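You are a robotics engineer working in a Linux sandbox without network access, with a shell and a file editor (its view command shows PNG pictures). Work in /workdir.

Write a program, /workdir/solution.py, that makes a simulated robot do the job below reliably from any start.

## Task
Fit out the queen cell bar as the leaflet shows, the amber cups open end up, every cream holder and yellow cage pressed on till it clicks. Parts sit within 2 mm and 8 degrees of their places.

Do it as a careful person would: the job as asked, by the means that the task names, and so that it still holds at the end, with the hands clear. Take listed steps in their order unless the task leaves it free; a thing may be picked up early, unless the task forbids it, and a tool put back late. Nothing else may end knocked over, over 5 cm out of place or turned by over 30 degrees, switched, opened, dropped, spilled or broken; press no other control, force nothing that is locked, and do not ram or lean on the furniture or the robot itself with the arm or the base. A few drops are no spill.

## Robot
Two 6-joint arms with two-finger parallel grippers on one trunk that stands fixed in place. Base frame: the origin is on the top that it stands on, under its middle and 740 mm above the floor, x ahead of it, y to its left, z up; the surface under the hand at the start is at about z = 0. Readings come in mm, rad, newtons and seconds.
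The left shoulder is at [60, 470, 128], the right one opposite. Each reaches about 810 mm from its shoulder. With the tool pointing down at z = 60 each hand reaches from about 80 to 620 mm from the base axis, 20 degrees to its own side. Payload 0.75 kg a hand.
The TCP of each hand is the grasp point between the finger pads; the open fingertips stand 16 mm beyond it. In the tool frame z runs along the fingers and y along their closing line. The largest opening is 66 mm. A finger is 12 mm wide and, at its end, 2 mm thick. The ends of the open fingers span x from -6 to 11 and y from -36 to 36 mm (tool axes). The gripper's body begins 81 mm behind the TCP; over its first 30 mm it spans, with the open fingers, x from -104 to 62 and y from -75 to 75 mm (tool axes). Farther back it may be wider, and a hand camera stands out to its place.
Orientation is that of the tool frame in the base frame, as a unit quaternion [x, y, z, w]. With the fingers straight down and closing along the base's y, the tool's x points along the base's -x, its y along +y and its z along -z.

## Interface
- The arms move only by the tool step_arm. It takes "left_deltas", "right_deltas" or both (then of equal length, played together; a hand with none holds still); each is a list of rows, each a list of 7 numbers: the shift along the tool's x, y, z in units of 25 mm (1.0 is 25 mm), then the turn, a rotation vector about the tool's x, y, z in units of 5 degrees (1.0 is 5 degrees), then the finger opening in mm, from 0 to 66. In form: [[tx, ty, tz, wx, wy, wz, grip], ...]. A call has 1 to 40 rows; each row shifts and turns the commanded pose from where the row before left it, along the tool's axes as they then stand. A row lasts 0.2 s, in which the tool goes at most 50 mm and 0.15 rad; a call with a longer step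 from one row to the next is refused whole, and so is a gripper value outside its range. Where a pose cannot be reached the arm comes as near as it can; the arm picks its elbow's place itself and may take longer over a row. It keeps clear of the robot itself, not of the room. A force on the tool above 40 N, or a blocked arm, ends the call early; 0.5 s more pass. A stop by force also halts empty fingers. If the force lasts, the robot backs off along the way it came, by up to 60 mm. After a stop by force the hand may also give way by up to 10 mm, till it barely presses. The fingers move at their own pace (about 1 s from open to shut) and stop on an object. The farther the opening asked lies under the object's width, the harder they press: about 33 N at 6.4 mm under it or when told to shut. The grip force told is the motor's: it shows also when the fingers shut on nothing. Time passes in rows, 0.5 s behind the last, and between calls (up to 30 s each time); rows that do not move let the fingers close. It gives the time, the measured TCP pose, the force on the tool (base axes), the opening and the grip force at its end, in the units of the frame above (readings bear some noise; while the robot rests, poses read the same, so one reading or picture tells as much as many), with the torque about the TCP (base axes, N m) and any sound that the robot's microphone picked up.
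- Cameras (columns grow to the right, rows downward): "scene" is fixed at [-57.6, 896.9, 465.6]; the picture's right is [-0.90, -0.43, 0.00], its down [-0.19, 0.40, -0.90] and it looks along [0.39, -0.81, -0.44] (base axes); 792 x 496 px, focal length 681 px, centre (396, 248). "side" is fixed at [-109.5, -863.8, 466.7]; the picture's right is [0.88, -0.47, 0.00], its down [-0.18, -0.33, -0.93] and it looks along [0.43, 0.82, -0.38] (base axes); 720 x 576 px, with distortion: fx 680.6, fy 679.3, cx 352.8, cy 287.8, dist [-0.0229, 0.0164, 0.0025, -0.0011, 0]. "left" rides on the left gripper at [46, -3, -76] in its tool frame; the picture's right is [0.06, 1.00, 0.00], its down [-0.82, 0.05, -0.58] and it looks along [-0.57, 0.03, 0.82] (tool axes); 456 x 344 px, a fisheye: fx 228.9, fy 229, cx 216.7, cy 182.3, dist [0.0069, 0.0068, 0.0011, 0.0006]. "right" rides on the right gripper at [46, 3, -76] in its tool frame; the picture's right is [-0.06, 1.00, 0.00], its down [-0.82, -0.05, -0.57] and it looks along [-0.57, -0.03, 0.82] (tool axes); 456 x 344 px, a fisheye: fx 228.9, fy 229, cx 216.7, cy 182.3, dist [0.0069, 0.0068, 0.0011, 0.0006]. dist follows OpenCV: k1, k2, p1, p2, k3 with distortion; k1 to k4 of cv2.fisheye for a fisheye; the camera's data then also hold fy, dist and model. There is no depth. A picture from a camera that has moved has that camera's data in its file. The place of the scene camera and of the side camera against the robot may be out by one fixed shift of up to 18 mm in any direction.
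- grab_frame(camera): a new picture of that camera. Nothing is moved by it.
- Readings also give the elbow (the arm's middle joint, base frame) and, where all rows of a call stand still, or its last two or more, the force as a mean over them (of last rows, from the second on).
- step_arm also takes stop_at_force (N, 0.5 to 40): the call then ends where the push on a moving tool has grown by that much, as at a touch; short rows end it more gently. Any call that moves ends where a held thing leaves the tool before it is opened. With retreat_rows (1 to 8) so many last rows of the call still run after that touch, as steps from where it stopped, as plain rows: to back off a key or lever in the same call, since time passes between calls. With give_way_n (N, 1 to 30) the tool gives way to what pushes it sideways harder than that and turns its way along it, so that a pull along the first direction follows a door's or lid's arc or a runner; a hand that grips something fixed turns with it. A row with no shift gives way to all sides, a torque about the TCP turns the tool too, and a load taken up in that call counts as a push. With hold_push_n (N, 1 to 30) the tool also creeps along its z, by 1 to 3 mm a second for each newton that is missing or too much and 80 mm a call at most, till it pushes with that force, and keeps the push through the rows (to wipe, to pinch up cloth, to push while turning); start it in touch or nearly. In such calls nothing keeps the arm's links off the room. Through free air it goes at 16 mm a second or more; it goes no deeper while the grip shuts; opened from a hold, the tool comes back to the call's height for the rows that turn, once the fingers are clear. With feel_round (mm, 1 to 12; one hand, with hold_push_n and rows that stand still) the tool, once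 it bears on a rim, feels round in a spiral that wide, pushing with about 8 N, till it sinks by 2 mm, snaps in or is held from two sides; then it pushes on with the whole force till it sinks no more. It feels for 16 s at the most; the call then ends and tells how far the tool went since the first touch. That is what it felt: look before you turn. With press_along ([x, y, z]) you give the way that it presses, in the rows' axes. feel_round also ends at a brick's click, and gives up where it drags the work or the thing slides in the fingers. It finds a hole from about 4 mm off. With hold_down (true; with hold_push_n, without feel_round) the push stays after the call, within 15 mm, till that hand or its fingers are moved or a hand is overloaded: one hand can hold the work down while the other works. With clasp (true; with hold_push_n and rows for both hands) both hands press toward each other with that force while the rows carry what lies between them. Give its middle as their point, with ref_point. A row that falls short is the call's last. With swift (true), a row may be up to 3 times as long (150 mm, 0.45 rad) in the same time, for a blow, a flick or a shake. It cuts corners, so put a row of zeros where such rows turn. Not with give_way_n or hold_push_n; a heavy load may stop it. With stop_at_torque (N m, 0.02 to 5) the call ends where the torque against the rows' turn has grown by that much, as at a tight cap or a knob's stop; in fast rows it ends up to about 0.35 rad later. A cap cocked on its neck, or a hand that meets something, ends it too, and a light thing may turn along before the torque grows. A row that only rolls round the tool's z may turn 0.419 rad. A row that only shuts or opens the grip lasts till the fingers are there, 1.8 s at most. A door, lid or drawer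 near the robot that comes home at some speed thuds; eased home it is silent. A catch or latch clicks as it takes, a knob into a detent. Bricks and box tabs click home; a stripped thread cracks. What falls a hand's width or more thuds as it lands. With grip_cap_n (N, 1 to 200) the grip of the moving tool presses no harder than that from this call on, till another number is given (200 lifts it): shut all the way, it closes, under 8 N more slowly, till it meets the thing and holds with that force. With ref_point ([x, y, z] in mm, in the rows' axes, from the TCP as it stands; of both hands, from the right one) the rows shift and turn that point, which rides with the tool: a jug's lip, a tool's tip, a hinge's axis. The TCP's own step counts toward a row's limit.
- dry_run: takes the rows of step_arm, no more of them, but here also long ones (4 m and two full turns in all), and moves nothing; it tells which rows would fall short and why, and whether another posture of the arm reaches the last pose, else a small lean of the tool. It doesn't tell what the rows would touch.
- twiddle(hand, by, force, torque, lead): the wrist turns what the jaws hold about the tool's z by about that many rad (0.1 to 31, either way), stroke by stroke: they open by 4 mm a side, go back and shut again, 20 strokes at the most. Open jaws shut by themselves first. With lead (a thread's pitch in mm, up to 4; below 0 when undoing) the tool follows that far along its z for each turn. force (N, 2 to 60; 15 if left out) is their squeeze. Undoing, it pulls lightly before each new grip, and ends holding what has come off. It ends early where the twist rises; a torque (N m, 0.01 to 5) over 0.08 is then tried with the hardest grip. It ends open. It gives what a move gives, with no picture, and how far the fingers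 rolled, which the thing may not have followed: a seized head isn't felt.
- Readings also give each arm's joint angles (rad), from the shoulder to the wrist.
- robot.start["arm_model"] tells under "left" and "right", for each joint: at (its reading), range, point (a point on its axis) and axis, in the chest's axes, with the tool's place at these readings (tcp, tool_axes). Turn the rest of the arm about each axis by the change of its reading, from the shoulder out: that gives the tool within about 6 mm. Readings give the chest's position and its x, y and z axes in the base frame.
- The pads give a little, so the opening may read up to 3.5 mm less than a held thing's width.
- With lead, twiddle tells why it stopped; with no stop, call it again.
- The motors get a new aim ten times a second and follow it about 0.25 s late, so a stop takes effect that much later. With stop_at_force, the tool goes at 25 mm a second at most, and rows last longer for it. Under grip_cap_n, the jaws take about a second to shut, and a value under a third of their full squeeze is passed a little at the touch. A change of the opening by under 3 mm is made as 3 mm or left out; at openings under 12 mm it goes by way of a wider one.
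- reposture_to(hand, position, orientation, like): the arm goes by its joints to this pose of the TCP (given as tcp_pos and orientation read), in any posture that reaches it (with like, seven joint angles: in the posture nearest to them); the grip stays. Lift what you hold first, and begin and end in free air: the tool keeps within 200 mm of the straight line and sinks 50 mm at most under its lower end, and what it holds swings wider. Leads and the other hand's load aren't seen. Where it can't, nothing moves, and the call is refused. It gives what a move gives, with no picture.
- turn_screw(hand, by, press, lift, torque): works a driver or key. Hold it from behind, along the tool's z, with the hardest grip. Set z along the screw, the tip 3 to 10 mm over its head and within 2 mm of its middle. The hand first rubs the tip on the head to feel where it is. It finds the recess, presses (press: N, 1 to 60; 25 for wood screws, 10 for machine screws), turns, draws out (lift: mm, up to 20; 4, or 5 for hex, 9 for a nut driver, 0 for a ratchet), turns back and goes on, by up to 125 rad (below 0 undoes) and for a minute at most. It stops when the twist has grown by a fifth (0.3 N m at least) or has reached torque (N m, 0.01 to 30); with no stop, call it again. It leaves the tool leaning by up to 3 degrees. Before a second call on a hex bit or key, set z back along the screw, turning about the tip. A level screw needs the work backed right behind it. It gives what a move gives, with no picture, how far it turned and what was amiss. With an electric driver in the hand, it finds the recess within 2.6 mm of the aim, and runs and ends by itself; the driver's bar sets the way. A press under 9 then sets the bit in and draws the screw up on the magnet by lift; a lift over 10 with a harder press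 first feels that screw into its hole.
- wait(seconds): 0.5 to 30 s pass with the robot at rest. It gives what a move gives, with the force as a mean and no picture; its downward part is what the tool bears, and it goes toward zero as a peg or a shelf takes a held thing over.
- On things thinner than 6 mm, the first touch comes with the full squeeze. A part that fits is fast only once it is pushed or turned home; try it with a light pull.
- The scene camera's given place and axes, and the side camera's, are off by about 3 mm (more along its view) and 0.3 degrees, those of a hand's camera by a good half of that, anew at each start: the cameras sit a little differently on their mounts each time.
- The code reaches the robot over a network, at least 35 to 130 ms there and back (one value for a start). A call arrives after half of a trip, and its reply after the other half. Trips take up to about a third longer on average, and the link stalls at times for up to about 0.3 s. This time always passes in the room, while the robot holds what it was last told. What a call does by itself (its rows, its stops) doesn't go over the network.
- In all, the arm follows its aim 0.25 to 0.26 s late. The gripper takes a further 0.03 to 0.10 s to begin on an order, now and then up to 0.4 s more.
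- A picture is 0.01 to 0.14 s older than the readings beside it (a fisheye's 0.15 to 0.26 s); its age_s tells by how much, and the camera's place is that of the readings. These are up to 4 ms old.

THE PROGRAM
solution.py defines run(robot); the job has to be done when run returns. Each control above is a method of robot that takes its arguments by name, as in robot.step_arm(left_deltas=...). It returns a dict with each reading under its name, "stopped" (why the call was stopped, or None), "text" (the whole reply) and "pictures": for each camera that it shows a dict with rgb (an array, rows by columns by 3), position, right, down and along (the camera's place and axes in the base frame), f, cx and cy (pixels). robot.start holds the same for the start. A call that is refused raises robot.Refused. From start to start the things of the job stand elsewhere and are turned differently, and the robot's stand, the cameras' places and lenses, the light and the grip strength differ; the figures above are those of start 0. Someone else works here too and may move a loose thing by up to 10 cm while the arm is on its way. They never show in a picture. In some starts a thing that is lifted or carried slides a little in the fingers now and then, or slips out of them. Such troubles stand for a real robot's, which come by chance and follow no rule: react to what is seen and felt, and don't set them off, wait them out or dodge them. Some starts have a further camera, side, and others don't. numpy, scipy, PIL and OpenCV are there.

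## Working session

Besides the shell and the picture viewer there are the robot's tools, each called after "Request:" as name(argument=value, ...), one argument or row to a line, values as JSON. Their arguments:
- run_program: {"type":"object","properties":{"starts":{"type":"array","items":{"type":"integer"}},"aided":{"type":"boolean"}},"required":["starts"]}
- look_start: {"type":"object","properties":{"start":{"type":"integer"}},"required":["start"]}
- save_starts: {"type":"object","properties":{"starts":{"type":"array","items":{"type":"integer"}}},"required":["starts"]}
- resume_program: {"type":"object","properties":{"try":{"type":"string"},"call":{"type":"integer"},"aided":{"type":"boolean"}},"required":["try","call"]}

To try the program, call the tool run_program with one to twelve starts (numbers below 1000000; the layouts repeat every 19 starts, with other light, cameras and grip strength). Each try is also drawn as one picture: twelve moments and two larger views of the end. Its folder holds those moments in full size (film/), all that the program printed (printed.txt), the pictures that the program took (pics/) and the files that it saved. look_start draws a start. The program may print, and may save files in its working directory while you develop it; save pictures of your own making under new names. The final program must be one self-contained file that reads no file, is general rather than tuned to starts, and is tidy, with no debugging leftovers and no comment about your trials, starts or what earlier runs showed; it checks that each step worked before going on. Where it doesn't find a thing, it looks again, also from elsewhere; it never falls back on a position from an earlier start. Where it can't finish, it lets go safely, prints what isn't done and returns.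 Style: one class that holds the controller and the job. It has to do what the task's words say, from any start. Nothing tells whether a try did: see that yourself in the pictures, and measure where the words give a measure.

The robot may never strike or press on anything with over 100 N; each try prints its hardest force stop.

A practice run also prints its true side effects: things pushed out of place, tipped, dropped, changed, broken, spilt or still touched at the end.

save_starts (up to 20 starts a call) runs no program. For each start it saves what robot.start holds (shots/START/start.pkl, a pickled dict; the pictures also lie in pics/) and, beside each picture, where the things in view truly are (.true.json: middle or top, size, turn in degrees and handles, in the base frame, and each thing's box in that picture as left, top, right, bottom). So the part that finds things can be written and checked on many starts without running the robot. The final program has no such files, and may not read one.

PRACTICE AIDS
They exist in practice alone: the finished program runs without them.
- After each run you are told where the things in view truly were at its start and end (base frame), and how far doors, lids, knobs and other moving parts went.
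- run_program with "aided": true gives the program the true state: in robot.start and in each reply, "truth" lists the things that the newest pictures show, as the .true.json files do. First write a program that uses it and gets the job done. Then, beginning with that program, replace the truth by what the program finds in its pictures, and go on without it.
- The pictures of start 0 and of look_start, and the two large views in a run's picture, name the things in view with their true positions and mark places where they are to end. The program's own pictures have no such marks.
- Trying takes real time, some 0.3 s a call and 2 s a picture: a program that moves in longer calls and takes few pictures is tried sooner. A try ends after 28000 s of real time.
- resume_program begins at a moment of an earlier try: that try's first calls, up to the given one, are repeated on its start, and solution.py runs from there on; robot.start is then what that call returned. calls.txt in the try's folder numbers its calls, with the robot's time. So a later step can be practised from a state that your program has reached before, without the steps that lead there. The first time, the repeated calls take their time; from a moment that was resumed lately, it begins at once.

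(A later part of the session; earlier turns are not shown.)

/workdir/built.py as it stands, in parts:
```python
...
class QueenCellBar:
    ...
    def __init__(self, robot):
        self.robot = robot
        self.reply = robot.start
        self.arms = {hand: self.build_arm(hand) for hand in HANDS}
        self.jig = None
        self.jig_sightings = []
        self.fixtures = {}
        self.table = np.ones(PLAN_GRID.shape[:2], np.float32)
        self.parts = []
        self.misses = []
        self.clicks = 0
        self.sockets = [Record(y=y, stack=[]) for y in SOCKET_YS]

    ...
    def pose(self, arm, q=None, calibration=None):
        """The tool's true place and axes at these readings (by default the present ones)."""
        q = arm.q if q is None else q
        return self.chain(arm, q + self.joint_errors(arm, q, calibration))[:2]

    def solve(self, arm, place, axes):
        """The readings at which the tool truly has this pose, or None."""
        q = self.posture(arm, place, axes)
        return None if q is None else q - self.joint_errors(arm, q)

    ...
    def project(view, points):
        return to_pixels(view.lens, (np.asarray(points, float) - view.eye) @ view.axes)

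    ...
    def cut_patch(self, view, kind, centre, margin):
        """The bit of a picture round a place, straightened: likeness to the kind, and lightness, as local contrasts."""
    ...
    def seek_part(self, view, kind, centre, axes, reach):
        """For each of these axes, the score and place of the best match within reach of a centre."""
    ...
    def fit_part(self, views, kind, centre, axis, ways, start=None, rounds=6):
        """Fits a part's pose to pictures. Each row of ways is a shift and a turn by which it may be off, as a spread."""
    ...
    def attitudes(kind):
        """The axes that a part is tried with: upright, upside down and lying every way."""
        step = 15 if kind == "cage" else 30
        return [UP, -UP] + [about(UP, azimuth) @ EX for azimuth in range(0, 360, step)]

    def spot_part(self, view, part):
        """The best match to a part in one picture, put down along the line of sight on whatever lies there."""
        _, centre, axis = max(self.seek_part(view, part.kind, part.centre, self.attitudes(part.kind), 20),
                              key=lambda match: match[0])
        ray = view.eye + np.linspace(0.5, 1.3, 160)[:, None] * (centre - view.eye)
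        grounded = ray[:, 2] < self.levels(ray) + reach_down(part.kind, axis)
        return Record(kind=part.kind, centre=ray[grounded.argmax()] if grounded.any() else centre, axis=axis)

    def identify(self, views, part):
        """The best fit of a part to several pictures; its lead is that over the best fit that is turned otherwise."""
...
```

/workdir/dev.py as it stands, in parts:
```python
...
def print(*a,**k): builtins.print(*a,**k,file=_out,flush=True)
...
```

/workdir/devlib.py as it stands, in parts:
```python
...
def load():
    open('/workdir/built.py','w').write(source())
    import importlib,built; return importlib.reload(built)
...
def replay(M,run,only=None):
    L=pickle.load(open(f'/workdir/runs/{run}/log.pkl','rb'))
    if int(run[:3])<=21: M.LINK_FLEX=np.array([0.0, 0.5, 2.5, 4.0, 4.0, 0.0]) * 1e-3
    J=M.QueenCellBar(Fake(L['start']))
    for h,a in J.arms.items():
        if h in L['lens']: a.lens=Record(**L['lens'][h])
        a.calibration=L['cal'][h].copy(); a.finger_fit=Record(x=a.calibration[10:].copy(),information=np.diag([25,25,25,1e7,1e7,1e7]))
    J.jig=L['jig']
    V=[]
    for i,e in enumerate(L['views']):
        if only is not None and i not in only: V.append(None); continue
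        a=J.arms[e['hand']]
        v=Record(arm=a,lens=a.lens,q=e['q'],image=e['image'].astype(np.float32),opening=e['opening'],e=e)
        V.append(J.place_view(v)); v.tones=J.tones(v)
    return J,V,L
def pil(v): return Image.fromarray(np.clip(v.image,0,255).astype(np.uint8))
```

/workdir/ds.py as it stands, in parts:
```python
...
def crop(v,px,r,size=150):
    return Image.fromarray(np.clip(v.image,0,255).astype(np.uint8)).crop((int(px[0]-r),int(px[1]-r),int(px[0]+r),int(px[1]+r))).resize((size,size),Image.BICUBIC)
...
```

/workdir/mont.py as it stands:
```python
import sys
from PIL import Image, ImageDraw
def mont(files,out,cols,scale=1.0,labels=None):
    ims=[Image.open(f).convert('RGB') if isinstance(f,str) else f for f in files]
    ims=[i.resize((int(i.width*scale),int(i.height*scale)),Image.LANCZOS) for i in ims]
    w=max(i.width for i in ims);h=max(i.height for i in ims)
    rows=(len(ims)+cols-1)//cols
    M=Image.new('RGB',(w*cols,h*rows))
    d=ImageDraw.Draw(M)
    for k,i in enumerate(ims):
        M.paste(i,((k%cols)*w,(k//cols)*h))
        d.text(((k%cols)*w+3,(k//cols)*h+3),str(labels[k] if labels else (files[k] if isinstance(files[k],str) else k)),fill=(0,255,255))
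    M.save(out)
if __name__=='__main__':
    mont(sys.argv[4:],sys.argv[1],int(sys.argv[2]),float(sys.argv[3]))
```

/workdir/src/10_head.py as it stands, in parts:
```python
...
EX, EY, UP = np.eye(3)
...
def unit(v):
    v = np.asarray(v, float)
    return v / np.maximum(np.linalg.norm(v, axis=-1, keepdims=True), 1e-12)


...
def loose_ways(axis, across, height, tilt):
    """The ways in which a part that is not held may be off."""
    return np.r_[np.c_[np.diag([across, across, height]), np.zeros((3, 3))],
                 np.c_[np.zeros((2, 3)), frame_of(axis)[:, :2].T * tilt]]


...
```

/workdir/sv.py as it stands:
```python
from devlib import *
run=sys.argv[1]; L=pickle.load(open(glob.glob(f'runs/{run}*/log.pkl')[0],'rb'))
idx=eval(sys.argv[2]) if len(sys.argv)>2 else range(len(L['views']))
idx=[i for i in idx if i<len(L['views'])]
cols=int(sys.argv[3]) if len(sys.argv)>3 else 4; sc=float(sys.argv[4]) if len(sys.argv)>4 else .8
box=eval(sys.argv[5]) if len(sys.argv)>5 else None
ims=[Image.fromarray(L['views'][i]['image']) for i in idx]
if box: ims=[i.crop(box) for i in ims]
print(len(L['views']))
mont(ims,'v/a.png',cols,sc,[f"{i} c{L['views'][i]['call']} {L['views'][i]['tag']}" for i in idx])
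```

```bash
cd /workdir && cat > st1.py <<'E'
import re,glob,numpy as np,sys
np.set_printoptions(precision=1,suppress=True,linewidth=200)
def vec(s): return np.array(s.split(),float)
R=[]
for f in sorted(glob.glob(sys.argv[1] if len(sys.argv)>1 else 'runs/02[45]_start*/out.txt')):
    for blk in open(f).read().split('\n# ')[1:]:
        kind=blk.split()[3]
        m=re.search(r'move (\w+) lift (\S+) h(\S+) p(\S+) op\d+ c\S+ lean (\S+) -> S',blk)
        if not m: continue
        hs=re.findall(r'held \[(.*?)\] d \[(.*?)\] .*?T\[.*?\] t(\d+) d\[(.*?)\] ?(?:lw\[(.*?)\])?',blk)
        pg=re.search(r'pregrasp.* d\[(.*?)\]',blk)
        if len(hs)<3 or not pg: continue
        h0,h1,h2=hs[:3]
        z=lambda h:(vec(h[0])[2],vec(h[3])[2])
        true=np.mean([z(h)[0]+z(h)[1] for h in (h1,h2)])   # true in-hand z if the arm is right over the jig
        prior=z(h0)[0]-vec(h0[1])[2]
        R.append((kind,float(m[2]),float(m[5]),prior,z(h0)[0],z(h1)[0],z(h2)[0],true,vec(pg[1])[2],vec(h0[4])[2] if h0[4] else 0,vec(h0[1])[0]))
for k in ('holder','cup','cage'):
    a=np.array([r[1:] for r in R if r[0]==k and abs(r[2])<5]); lift,_,prior,e0,e1,e2,true,dz,lw,dx=a.T
    print(k,len(a),'lift',lift.mean().round(1),lift.std().round(1),'true z',true.mean().round(1),true.std().round(1),'range',true.min().round(1),true.max().round(1),'lw',lw.mean().round(1),lw.std().round(1),'dx',dx.mean().round(1),dx.std().round(1))
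    print('   err prior/lifted/hover1/hover2',[(round((x-true).mean(),1),round((x-true).std(),1)) for x in (prior,e0,e1,e2)])
    A=np.c_[np.ones(len(a)),lift,e0-prior,dx]; c=np.linalg.lstsq(A,true-prior,rcond=None)[0]; print('   true-prior ~ 1,lift,dz,dx',c.round(2).tolist(),(true-prior-A@c).std().round(1))
E
python3 st1.py | sed 's/np.float64//g'
```

```text
holder 50 lift 0.6 1.2 true z 13.3 1.7 range 5.1 16.6 lw 0.1 0.7 dx -0.2 1.1
   err prior/lifted/hover1/hover2 [((-0.3), (1.6)), ((-0.4), (1.7)), ((-0.8), (1.8)), ((-0.3), (1.8))]
   true-prior ~ 1,lift,dz,dx [0.05, 0.58, 0.1, 0.09] 1.4
cup 35 lift 0.4 1.6 true z 17.7 1.4 range 15.0 20.4 lw -0.1 0.6 dx 0.2 1.2
   err prior/lifted/hover1/hover2 [((-0.3), (1.2)), ((-0.2), (1.2)), ((-0.1), (1.2)), ((-0.7), (1.6))]
   true-prior ~ 1,lift,dz,dx [0.18, -0.01, 0.57, 0.39] 1.0
cage 44 lift -0.3 1.0 true z 28.0 1.2 range 25.2 31.4 lw 0.3 0.8 dx -0.2 0.6
   err prior/lifted/hover1/hover2 [((0.7), (1.2)), ((0.7), (0.8)), ((0.8), (1.1)), ((0.3), (0.9))]
   true-prior ~ 1,lift,dz,dx [-0.68, 0.15, 0.98, 0.02] 0.8
```

```bash
cd /workdir && c() { sed -e 's/\[.white.*brown.\]//' -e 's/ fill [-0-9.]*//' -e 's/; the commanded.*//' | cut -c1-${1:-150}; }; grep -E "SEATED cup" runs/025_start13/out.txt | c; echo 9; grep -B4 -E "no clear way|missed" runs/025_start9/out.txt | grep -v '^$' | c; grep -B2 -m1 "no way was" runs/025_start9/out.txt | c; echo 6;  grep -B4 "fell short" runs/025_start6/out.txt | c; echo 15; grep -B22 -A1 "does not go" runs/025_start15/out.txt | grep -E "move|held|press" | c 210; python3 sv.py 025_start9 '[255,256,257,258,308,309]' 3 .8
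```

```text
[502 v95] SEATED cup 75.0 T[300 -25  51] t0 d[2.8 2.3 0.5]
[556 v104] SEATED cup 25.0 T[300 -75  53] t19 d[ 3.1  2.3 -1.5]
[595 v114] SEATED cup -25.0 T[ 301 -126   53] t35 d[ 2.4  3.3 -1.5]
[644 v122] SEATED cup 25.0 T[300 -75  52] t1 d[ 3.1  2.3 -0.5]
[725 v136] SEATED cup -25.0 T[ 300 -125   51] t0 d[3.4 2.3 0.5]
[797 v150] SEATED cup -75.0 T[ 300 -175   51] t0 d[3.6 2.3 0.5]
9
# [1238 v243] t=1968 cage [ 336. -498.   10.] 0.51
[1244 v245] ident right [ 333.3 -496.4   15.7] tilt 89 az -167 sc 3046 lead 790 T[ 322 -503   12] t90 d[11.3  6.6  3.7]
[1244 v245] move right lift 3.8 h-167 p-25 op37 c3.2 lean -64 -> [ 318. -480.] h120 tilt 0 c3.6
Looking again: no clear way was found.
--
# [1281 v255] t=2043 cage [ 357. -513.   10.] 0.10
[1287 v257] ident right [ 334.4 -496.6   14.9] tilt 91 az -167 sc 3078 lead 914 T[ 322 -503   12] t90 d[12.4  6.4  2.9]
[1287 v257] move right lift 3.1 h-167 p-25 op37 c4.1 lean -66 -> [ 480. -426.] h-100 tilt 0 c4.9
[1290 v258] pregrasp shift [-1.3 -0.3  0. ] sc 1851 T[ 322 -503   12] t90 d[11.2  6.2  2.9]
[1297 v258] missed op 0.0 lw[  3.1  -1.  -12.9]
--
[1475 v307] ident right [ 347.6 -488.5    8.6] tilt 93 az 12 sc 1149 lead 50 T[ 321 -497   12] t90 d[26.6  8.5 -3.4]
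[1479 v308] ident right [ 337.4 -490.6    9.2] tilt 91 az -167 sc 1933 lead 204 T[ 321 -497   12] t90 d[16.4  6.4 -2.8]
[1479 v308] move right lift -3.1 h-167 p-25 op37 c3.3 lean -66 -> [ 291. -318.] h-80 tilt 0 c4.1
[1482 v309] pregrasp shift [-5.4 -0.   0. ] sc 2024 T[ 321 -497   12] t90 d[11.1  6.3 -2.8]
[1489 v309] missed op 0.0 lw[  1.3   0.7 -19.6]
[1342 v270] ident right [ 320.7 -493.1   15. ] tilt 93 az -168 sc 997 lead 74 T[ 321 -497   12] t90 d[-0.3  3.9  3. ]
[1346 v271] ident right [ 332.7 -490.3   14.9] tilt 90 az -167 sc 5207 lead 1180 T[ 321 -497   12] t90 d[11.7  6.7  2.9]
Looking again: no way was found to move a cage.
6
[685 v134] down [ 101.5 -238.1    6. ] [-0.2  1.  -0. ] lw[0.5 1.1 0.8]

# [687 v134] t=1085 cup [ 101.5 -238.1    6. ] 1.00
[694 v136] ident right [ 100.8 -237.9    7.1] tilt 93 az 99 sc 275 lead 43 T[  99 -239    6] t90 d[1.8 1.1 1.1]
Looking again: the arm fell short of its goal.
15
[1148 v205] move right lift 0.7 h-240 p-0 op37 c0.3 lean 0 -> S25 h-180 tilt 0 c0.3
[1163 v207] held [ 1.4  0.4 28.3] d [-0.5  0.4 -0. ] lean 0.3/0.3 op 21.6 sc 388 sw1/387 T[377 -48  75] t0 d[-5.5  1.7  0.3] lw[0.3 0.8 0.7]
[1166 v208] held [ 1.8  0.2 28.2] d [ 0.4 -0.2 -0.1] lean 0.3/0.3 op 21.6 sc 1106 sw1/1109 T[250 -73 110] t1 d[-5.   1.9 -0.6] 
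[1176 v209] held [ 1.9  0.1 28. ] d [ 0.6 -0.3 -0.3] lean 0.3/0.3 op 21.6 sc 1221 sw1/1232 T[250 -73  95] t0 d[-4.4  1.1 -0.2] 
   press 0:-1.6,1.3,5.0/3 3:-1.5,1.3,5.0/7 6:-1.5,1.3,4.9/7 9:-1.4,1.9,4.6/10 12:-1.3,2.3,4.3/14 15:-1.4,2.1,4.1/14 18:-2.2,1.6,2.0/16 21:-2.4,1.6,-0.5/18 24:-2.0,2.1,-4.8/21
[1190 v210] held [ 1.3  0.  26.6] d [-0.  -0.3 -1.7] lean 0.3/0.3 op 21.2 sc 292 sw0/294 T[248 -73 104] t2 d[-5.4  2.  -8.8] 
[1203 v211] held [ 0.8 -0.1 27.8] d [-0.6 -0.5 -0.5] lean 0.3/0.3 op 21.2 sc 300 sw0/299 T[252 -74 102] t1 d[-6.7  1.6 -9.2] 
   press 0:1.4,0.5,7.4/1 3:1.2,-0.0,4.0/2 6:0.3,-0.1,-2.2/2 9:0.3,-0.5,-4.3/10
[1212 v212] held [ 0.9  0.1 27.1] d [-0.4 -0.3 -1.2] lean 0.3/0.3 op 21.2 sc 314 sw0/312 T[252 -76 100] t2 d[-5.8  1.7 -8.5] 
[1215 v213] held [ 0.6  0.1 28.1] d [-0.8 -0.3 -0.2] lean 0.3/0.3 op 21.2 sc 277 sw0/278 T[252 -73 105] t2 d[-5.9  1.8 -9.7] 
[1221 v214] held [ 0.6 -0.  28. ] d [-0.8 -0.4 -0.3] lean 0.3/0.3 op 21.2 sc 291 sw0/296 T[252 -74 104] t1 d[-6.5  1.5 -9.4] 
   press 0:0.6,-1.5,6.3/1 3:0.1,-0.6,4.4/2 6:-0.8,-1.3,2.2/3 9:-0.7,-3.3,-4.4/6
332
```

View /workdir/v/a.png

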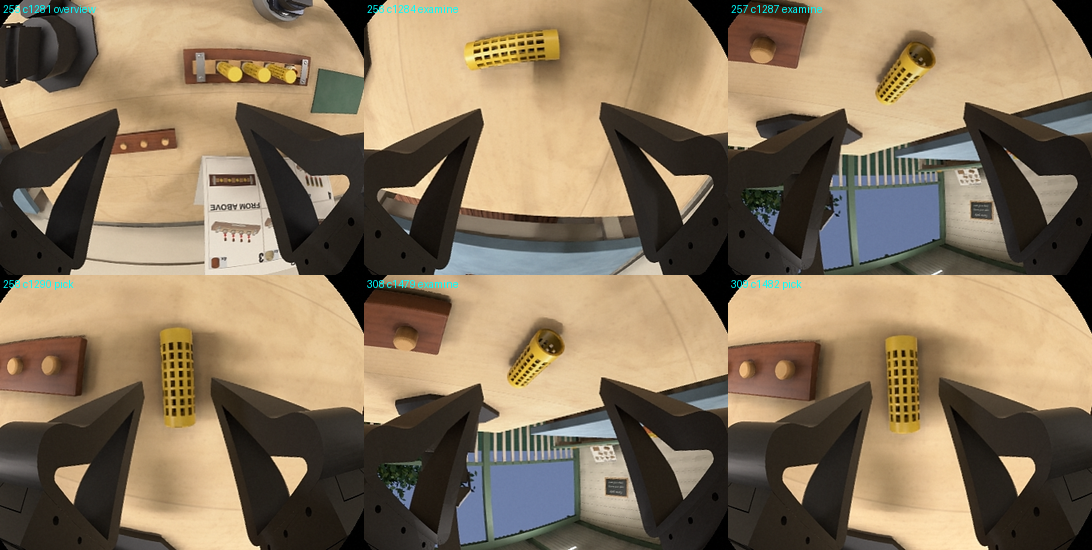

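```bash
cd /workdir && cat > t19.py <<'E'
from devlib import *
M=load(); from built import *
J,V,L=replay(M,'025_start9',[258,309,245]); a=J.arms['right']
print(a.limits.T, a.crank)
for i in (258,309):
    print(V[i].q); pl,ax=J.pose(a,V[i].q); f=V[i].e['notes'][0][1]
    for h in (0,10,20,30,40): 
        q=J.solve(a,pl-h*UP,ax); print(h,q,pl[2]-h)
f=V[245].e['notes'][0][1]; print(V[245].q)
J,V,L=replay(M,'025_start6',[135,136]); a=J.arms['right']; print(V[135].q,V[136].q)
# largest wrist bends that were reached
import collections
for run in glob.glob('runs/025_start*'):
    L=pickle.load(open(run+'/log.pkl','rb')); Q=np.array([e['q'] for e in L['views']]); print(run[5:],Q.max(0)[[1,2,4]],Q.min(0)[[1,2,4]],np.abs(Q).max(0)[[0,3,5]])
E
python3 t19.py
```

```text
[[-3.05 -1.82  0.03 -3.05 -1.83 -3.05]
 [ 3.05  1.22  3.11  3.05  2.2   3.05]] 0.19577576229213867
[-0.28 -0.36  2.61  0.37  0.61  2.38]
0 [-0.28 -0.36  2.61  0.37  0.61  2.38] 59.961940506399856
10 [-0.28 -0.33  2.63  0.41  0.56  2.34] 49.961940506399856
20 [-0.28 -0.29  2.65  0.45  0.51  2.29] 39.961940506399856
30 [-0.28 -0.25  2.66  0.5   0.47  2.23] 29.961940506399856
40 [-0.28 -0.21  2.68  0.57  0.42  2.16] 19.961940506399856
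[-0.25 -0.36  2.6   0.35  0.6   2.42]
0 [-0.25 -0.36  2.6   0.35  0.6   2.42] 62.34558541023395
10 [-0.25 -0.33  2.62  0.39  0.55  2.38] 52.34558541023395
20 [-0.25 -0.29  2.64  0.43  0.51  2.34] 42.34558541023395
30 [-0.25 -0.26  2.66  0.48  0.46  2.28] 32.34558541023395
40 [-0.25 -0.22  2.67  0.55  0.42  2.2 ] 22.34558541023395
[-0.42 -0.45  2.63  0.56  0.71 -1.13]
[ 1.39 -0.32  2.42 -0.03  1.04  2.79] [ 1.27  0.38  1.8   0.12  1.73 -2.95]
025_start12 [0.96 2.48 1.97] [-0.43  0.51  0.51] [1.6  1.25 2.81]
025_start8 [0.98 2.67 2.  ] [-0.5   0.44  0.42] [1.87 1.12 2.86]
025_start9 [0.95 2.68 2.  ] [-0.53  0.65  0.46] [2.04 1.54 2.83]
025_start10 [0.84 2.71 2.05] [-0.6   0.28  0.51] [1.63 1.34 2.9 ]
025_start15 [0.94 2.67 1.94] [-0.52  0.57  0.42] [1.6  1.44 2.82]
025_start14 [0.96 2.64 2.  ] [-0.46  0.48  0.46] [1.63 1.15 2.89]
025_start5 [0.96 2.6  1.94] [-0.43  0.53  0.48] [2.04 1.45 2.88]
025_start6 [1.03 2.51 2.06] [-0.46  0.47  0.5 ] [1.92 1.37 2.97]
025_start7 [0.91 2.54 1.96] [-0.46  0.69  0.37] [1.76 1.25 2.79]
025_start13 [1.02 2.63 2.03] [-0.51  0.53  0.48] [1.57 1.32 2.97]
025_start11 [0.94 2.48 1.96] [-0.42  0.58  0.45] [1.58 1.14 2.8 ]
025_start4 [0.9  2.77 2.02] [-0.53  0.68  0.43] [2.08 1.41 2.96]
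```

```bash
cd /workdir && cat > t20.py <<'E'
from devlib import *
M=load(); from built import *
J,V,L=replay(M,'025_start10',list(range(12))+[57,58]); J.fixtures=L['fixtures']
vs=[V[57],V[58]]; part=Record(kind='holder',centre=np.array([246,435,10.]),axis=UP)
f=J.spot_part(vs[0],part); print(f)
for m in sorted(J.seek_part(vs[0],'holder',part.centre,J.attitudes('holder'),20),key=lambda m:-m[0])[:4]: print(m)
g=J.identify(vs,f); print(g.centre,g.axis,g.score,g.lead)
for ax in (UP,unit([-.2,.3,1]),unit([-.3,.2,1])):
    g=J.fit_part(vs,'holder',np.array([243,440,11.]),ax,loose_ways(ax,10,6,.3)); print(g.centre,g.axis,g.score,g.fill)
ims=[]
for v in vs:
    p=J.cut_patch(v,'holder',g.centre,12); c=J.project(v,g.centre).astype(int)
    ims.append(pil(v).crop((c[0]-40,c[1]-40,c[0]+40,c[1]+40)).resize((100,100)))
    for k in (0,1): ims.append(Image.fromarray(np.clip(128+p.seen[...,k]*250,0,255).astype(np.uint8)).convert('RGB').resize((100,100)))
mont(ims,'v/a.png',6,2)
E
python3 t20.py
```

```text
namespace(kind='holder', centre=array([243.86, 435.89,  15.65]), axis=array([1., 0., 0.]))
(np.float64(24.781967614765563), array([244.49, 436.98,  10.18]), array([1., 0., 0.]))
(np.float64(21.319624581190396), array([244.02, 435.02,   9.76]), array([-0., -1.,  0.]))
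(np.float64(13.945331670177097), array([243., 437.,  10.]), array([-0.87, -0.5 ,  0.  ]))
(np.float64(12.15797176443698), array([244.51, 435.51,   9.91]), array([0., 0., 1.]))
[244.95 437.85   7.76] [0.9  0.43 0.02] 40.591065625765694 13.672596525963549
[243.51 438.75  10.95] [-0.19  0.32  0.93] 147.91626421469036 0.19048652264659083
[243.47 438.76  10.93] [-0.18  0.32  0.93] 153.5831441381724 0.1933878324571724
[243.5  438.72  10.96] [-0.19  0.32  0.93] 152.31326965018656 0.1938004519491875
```

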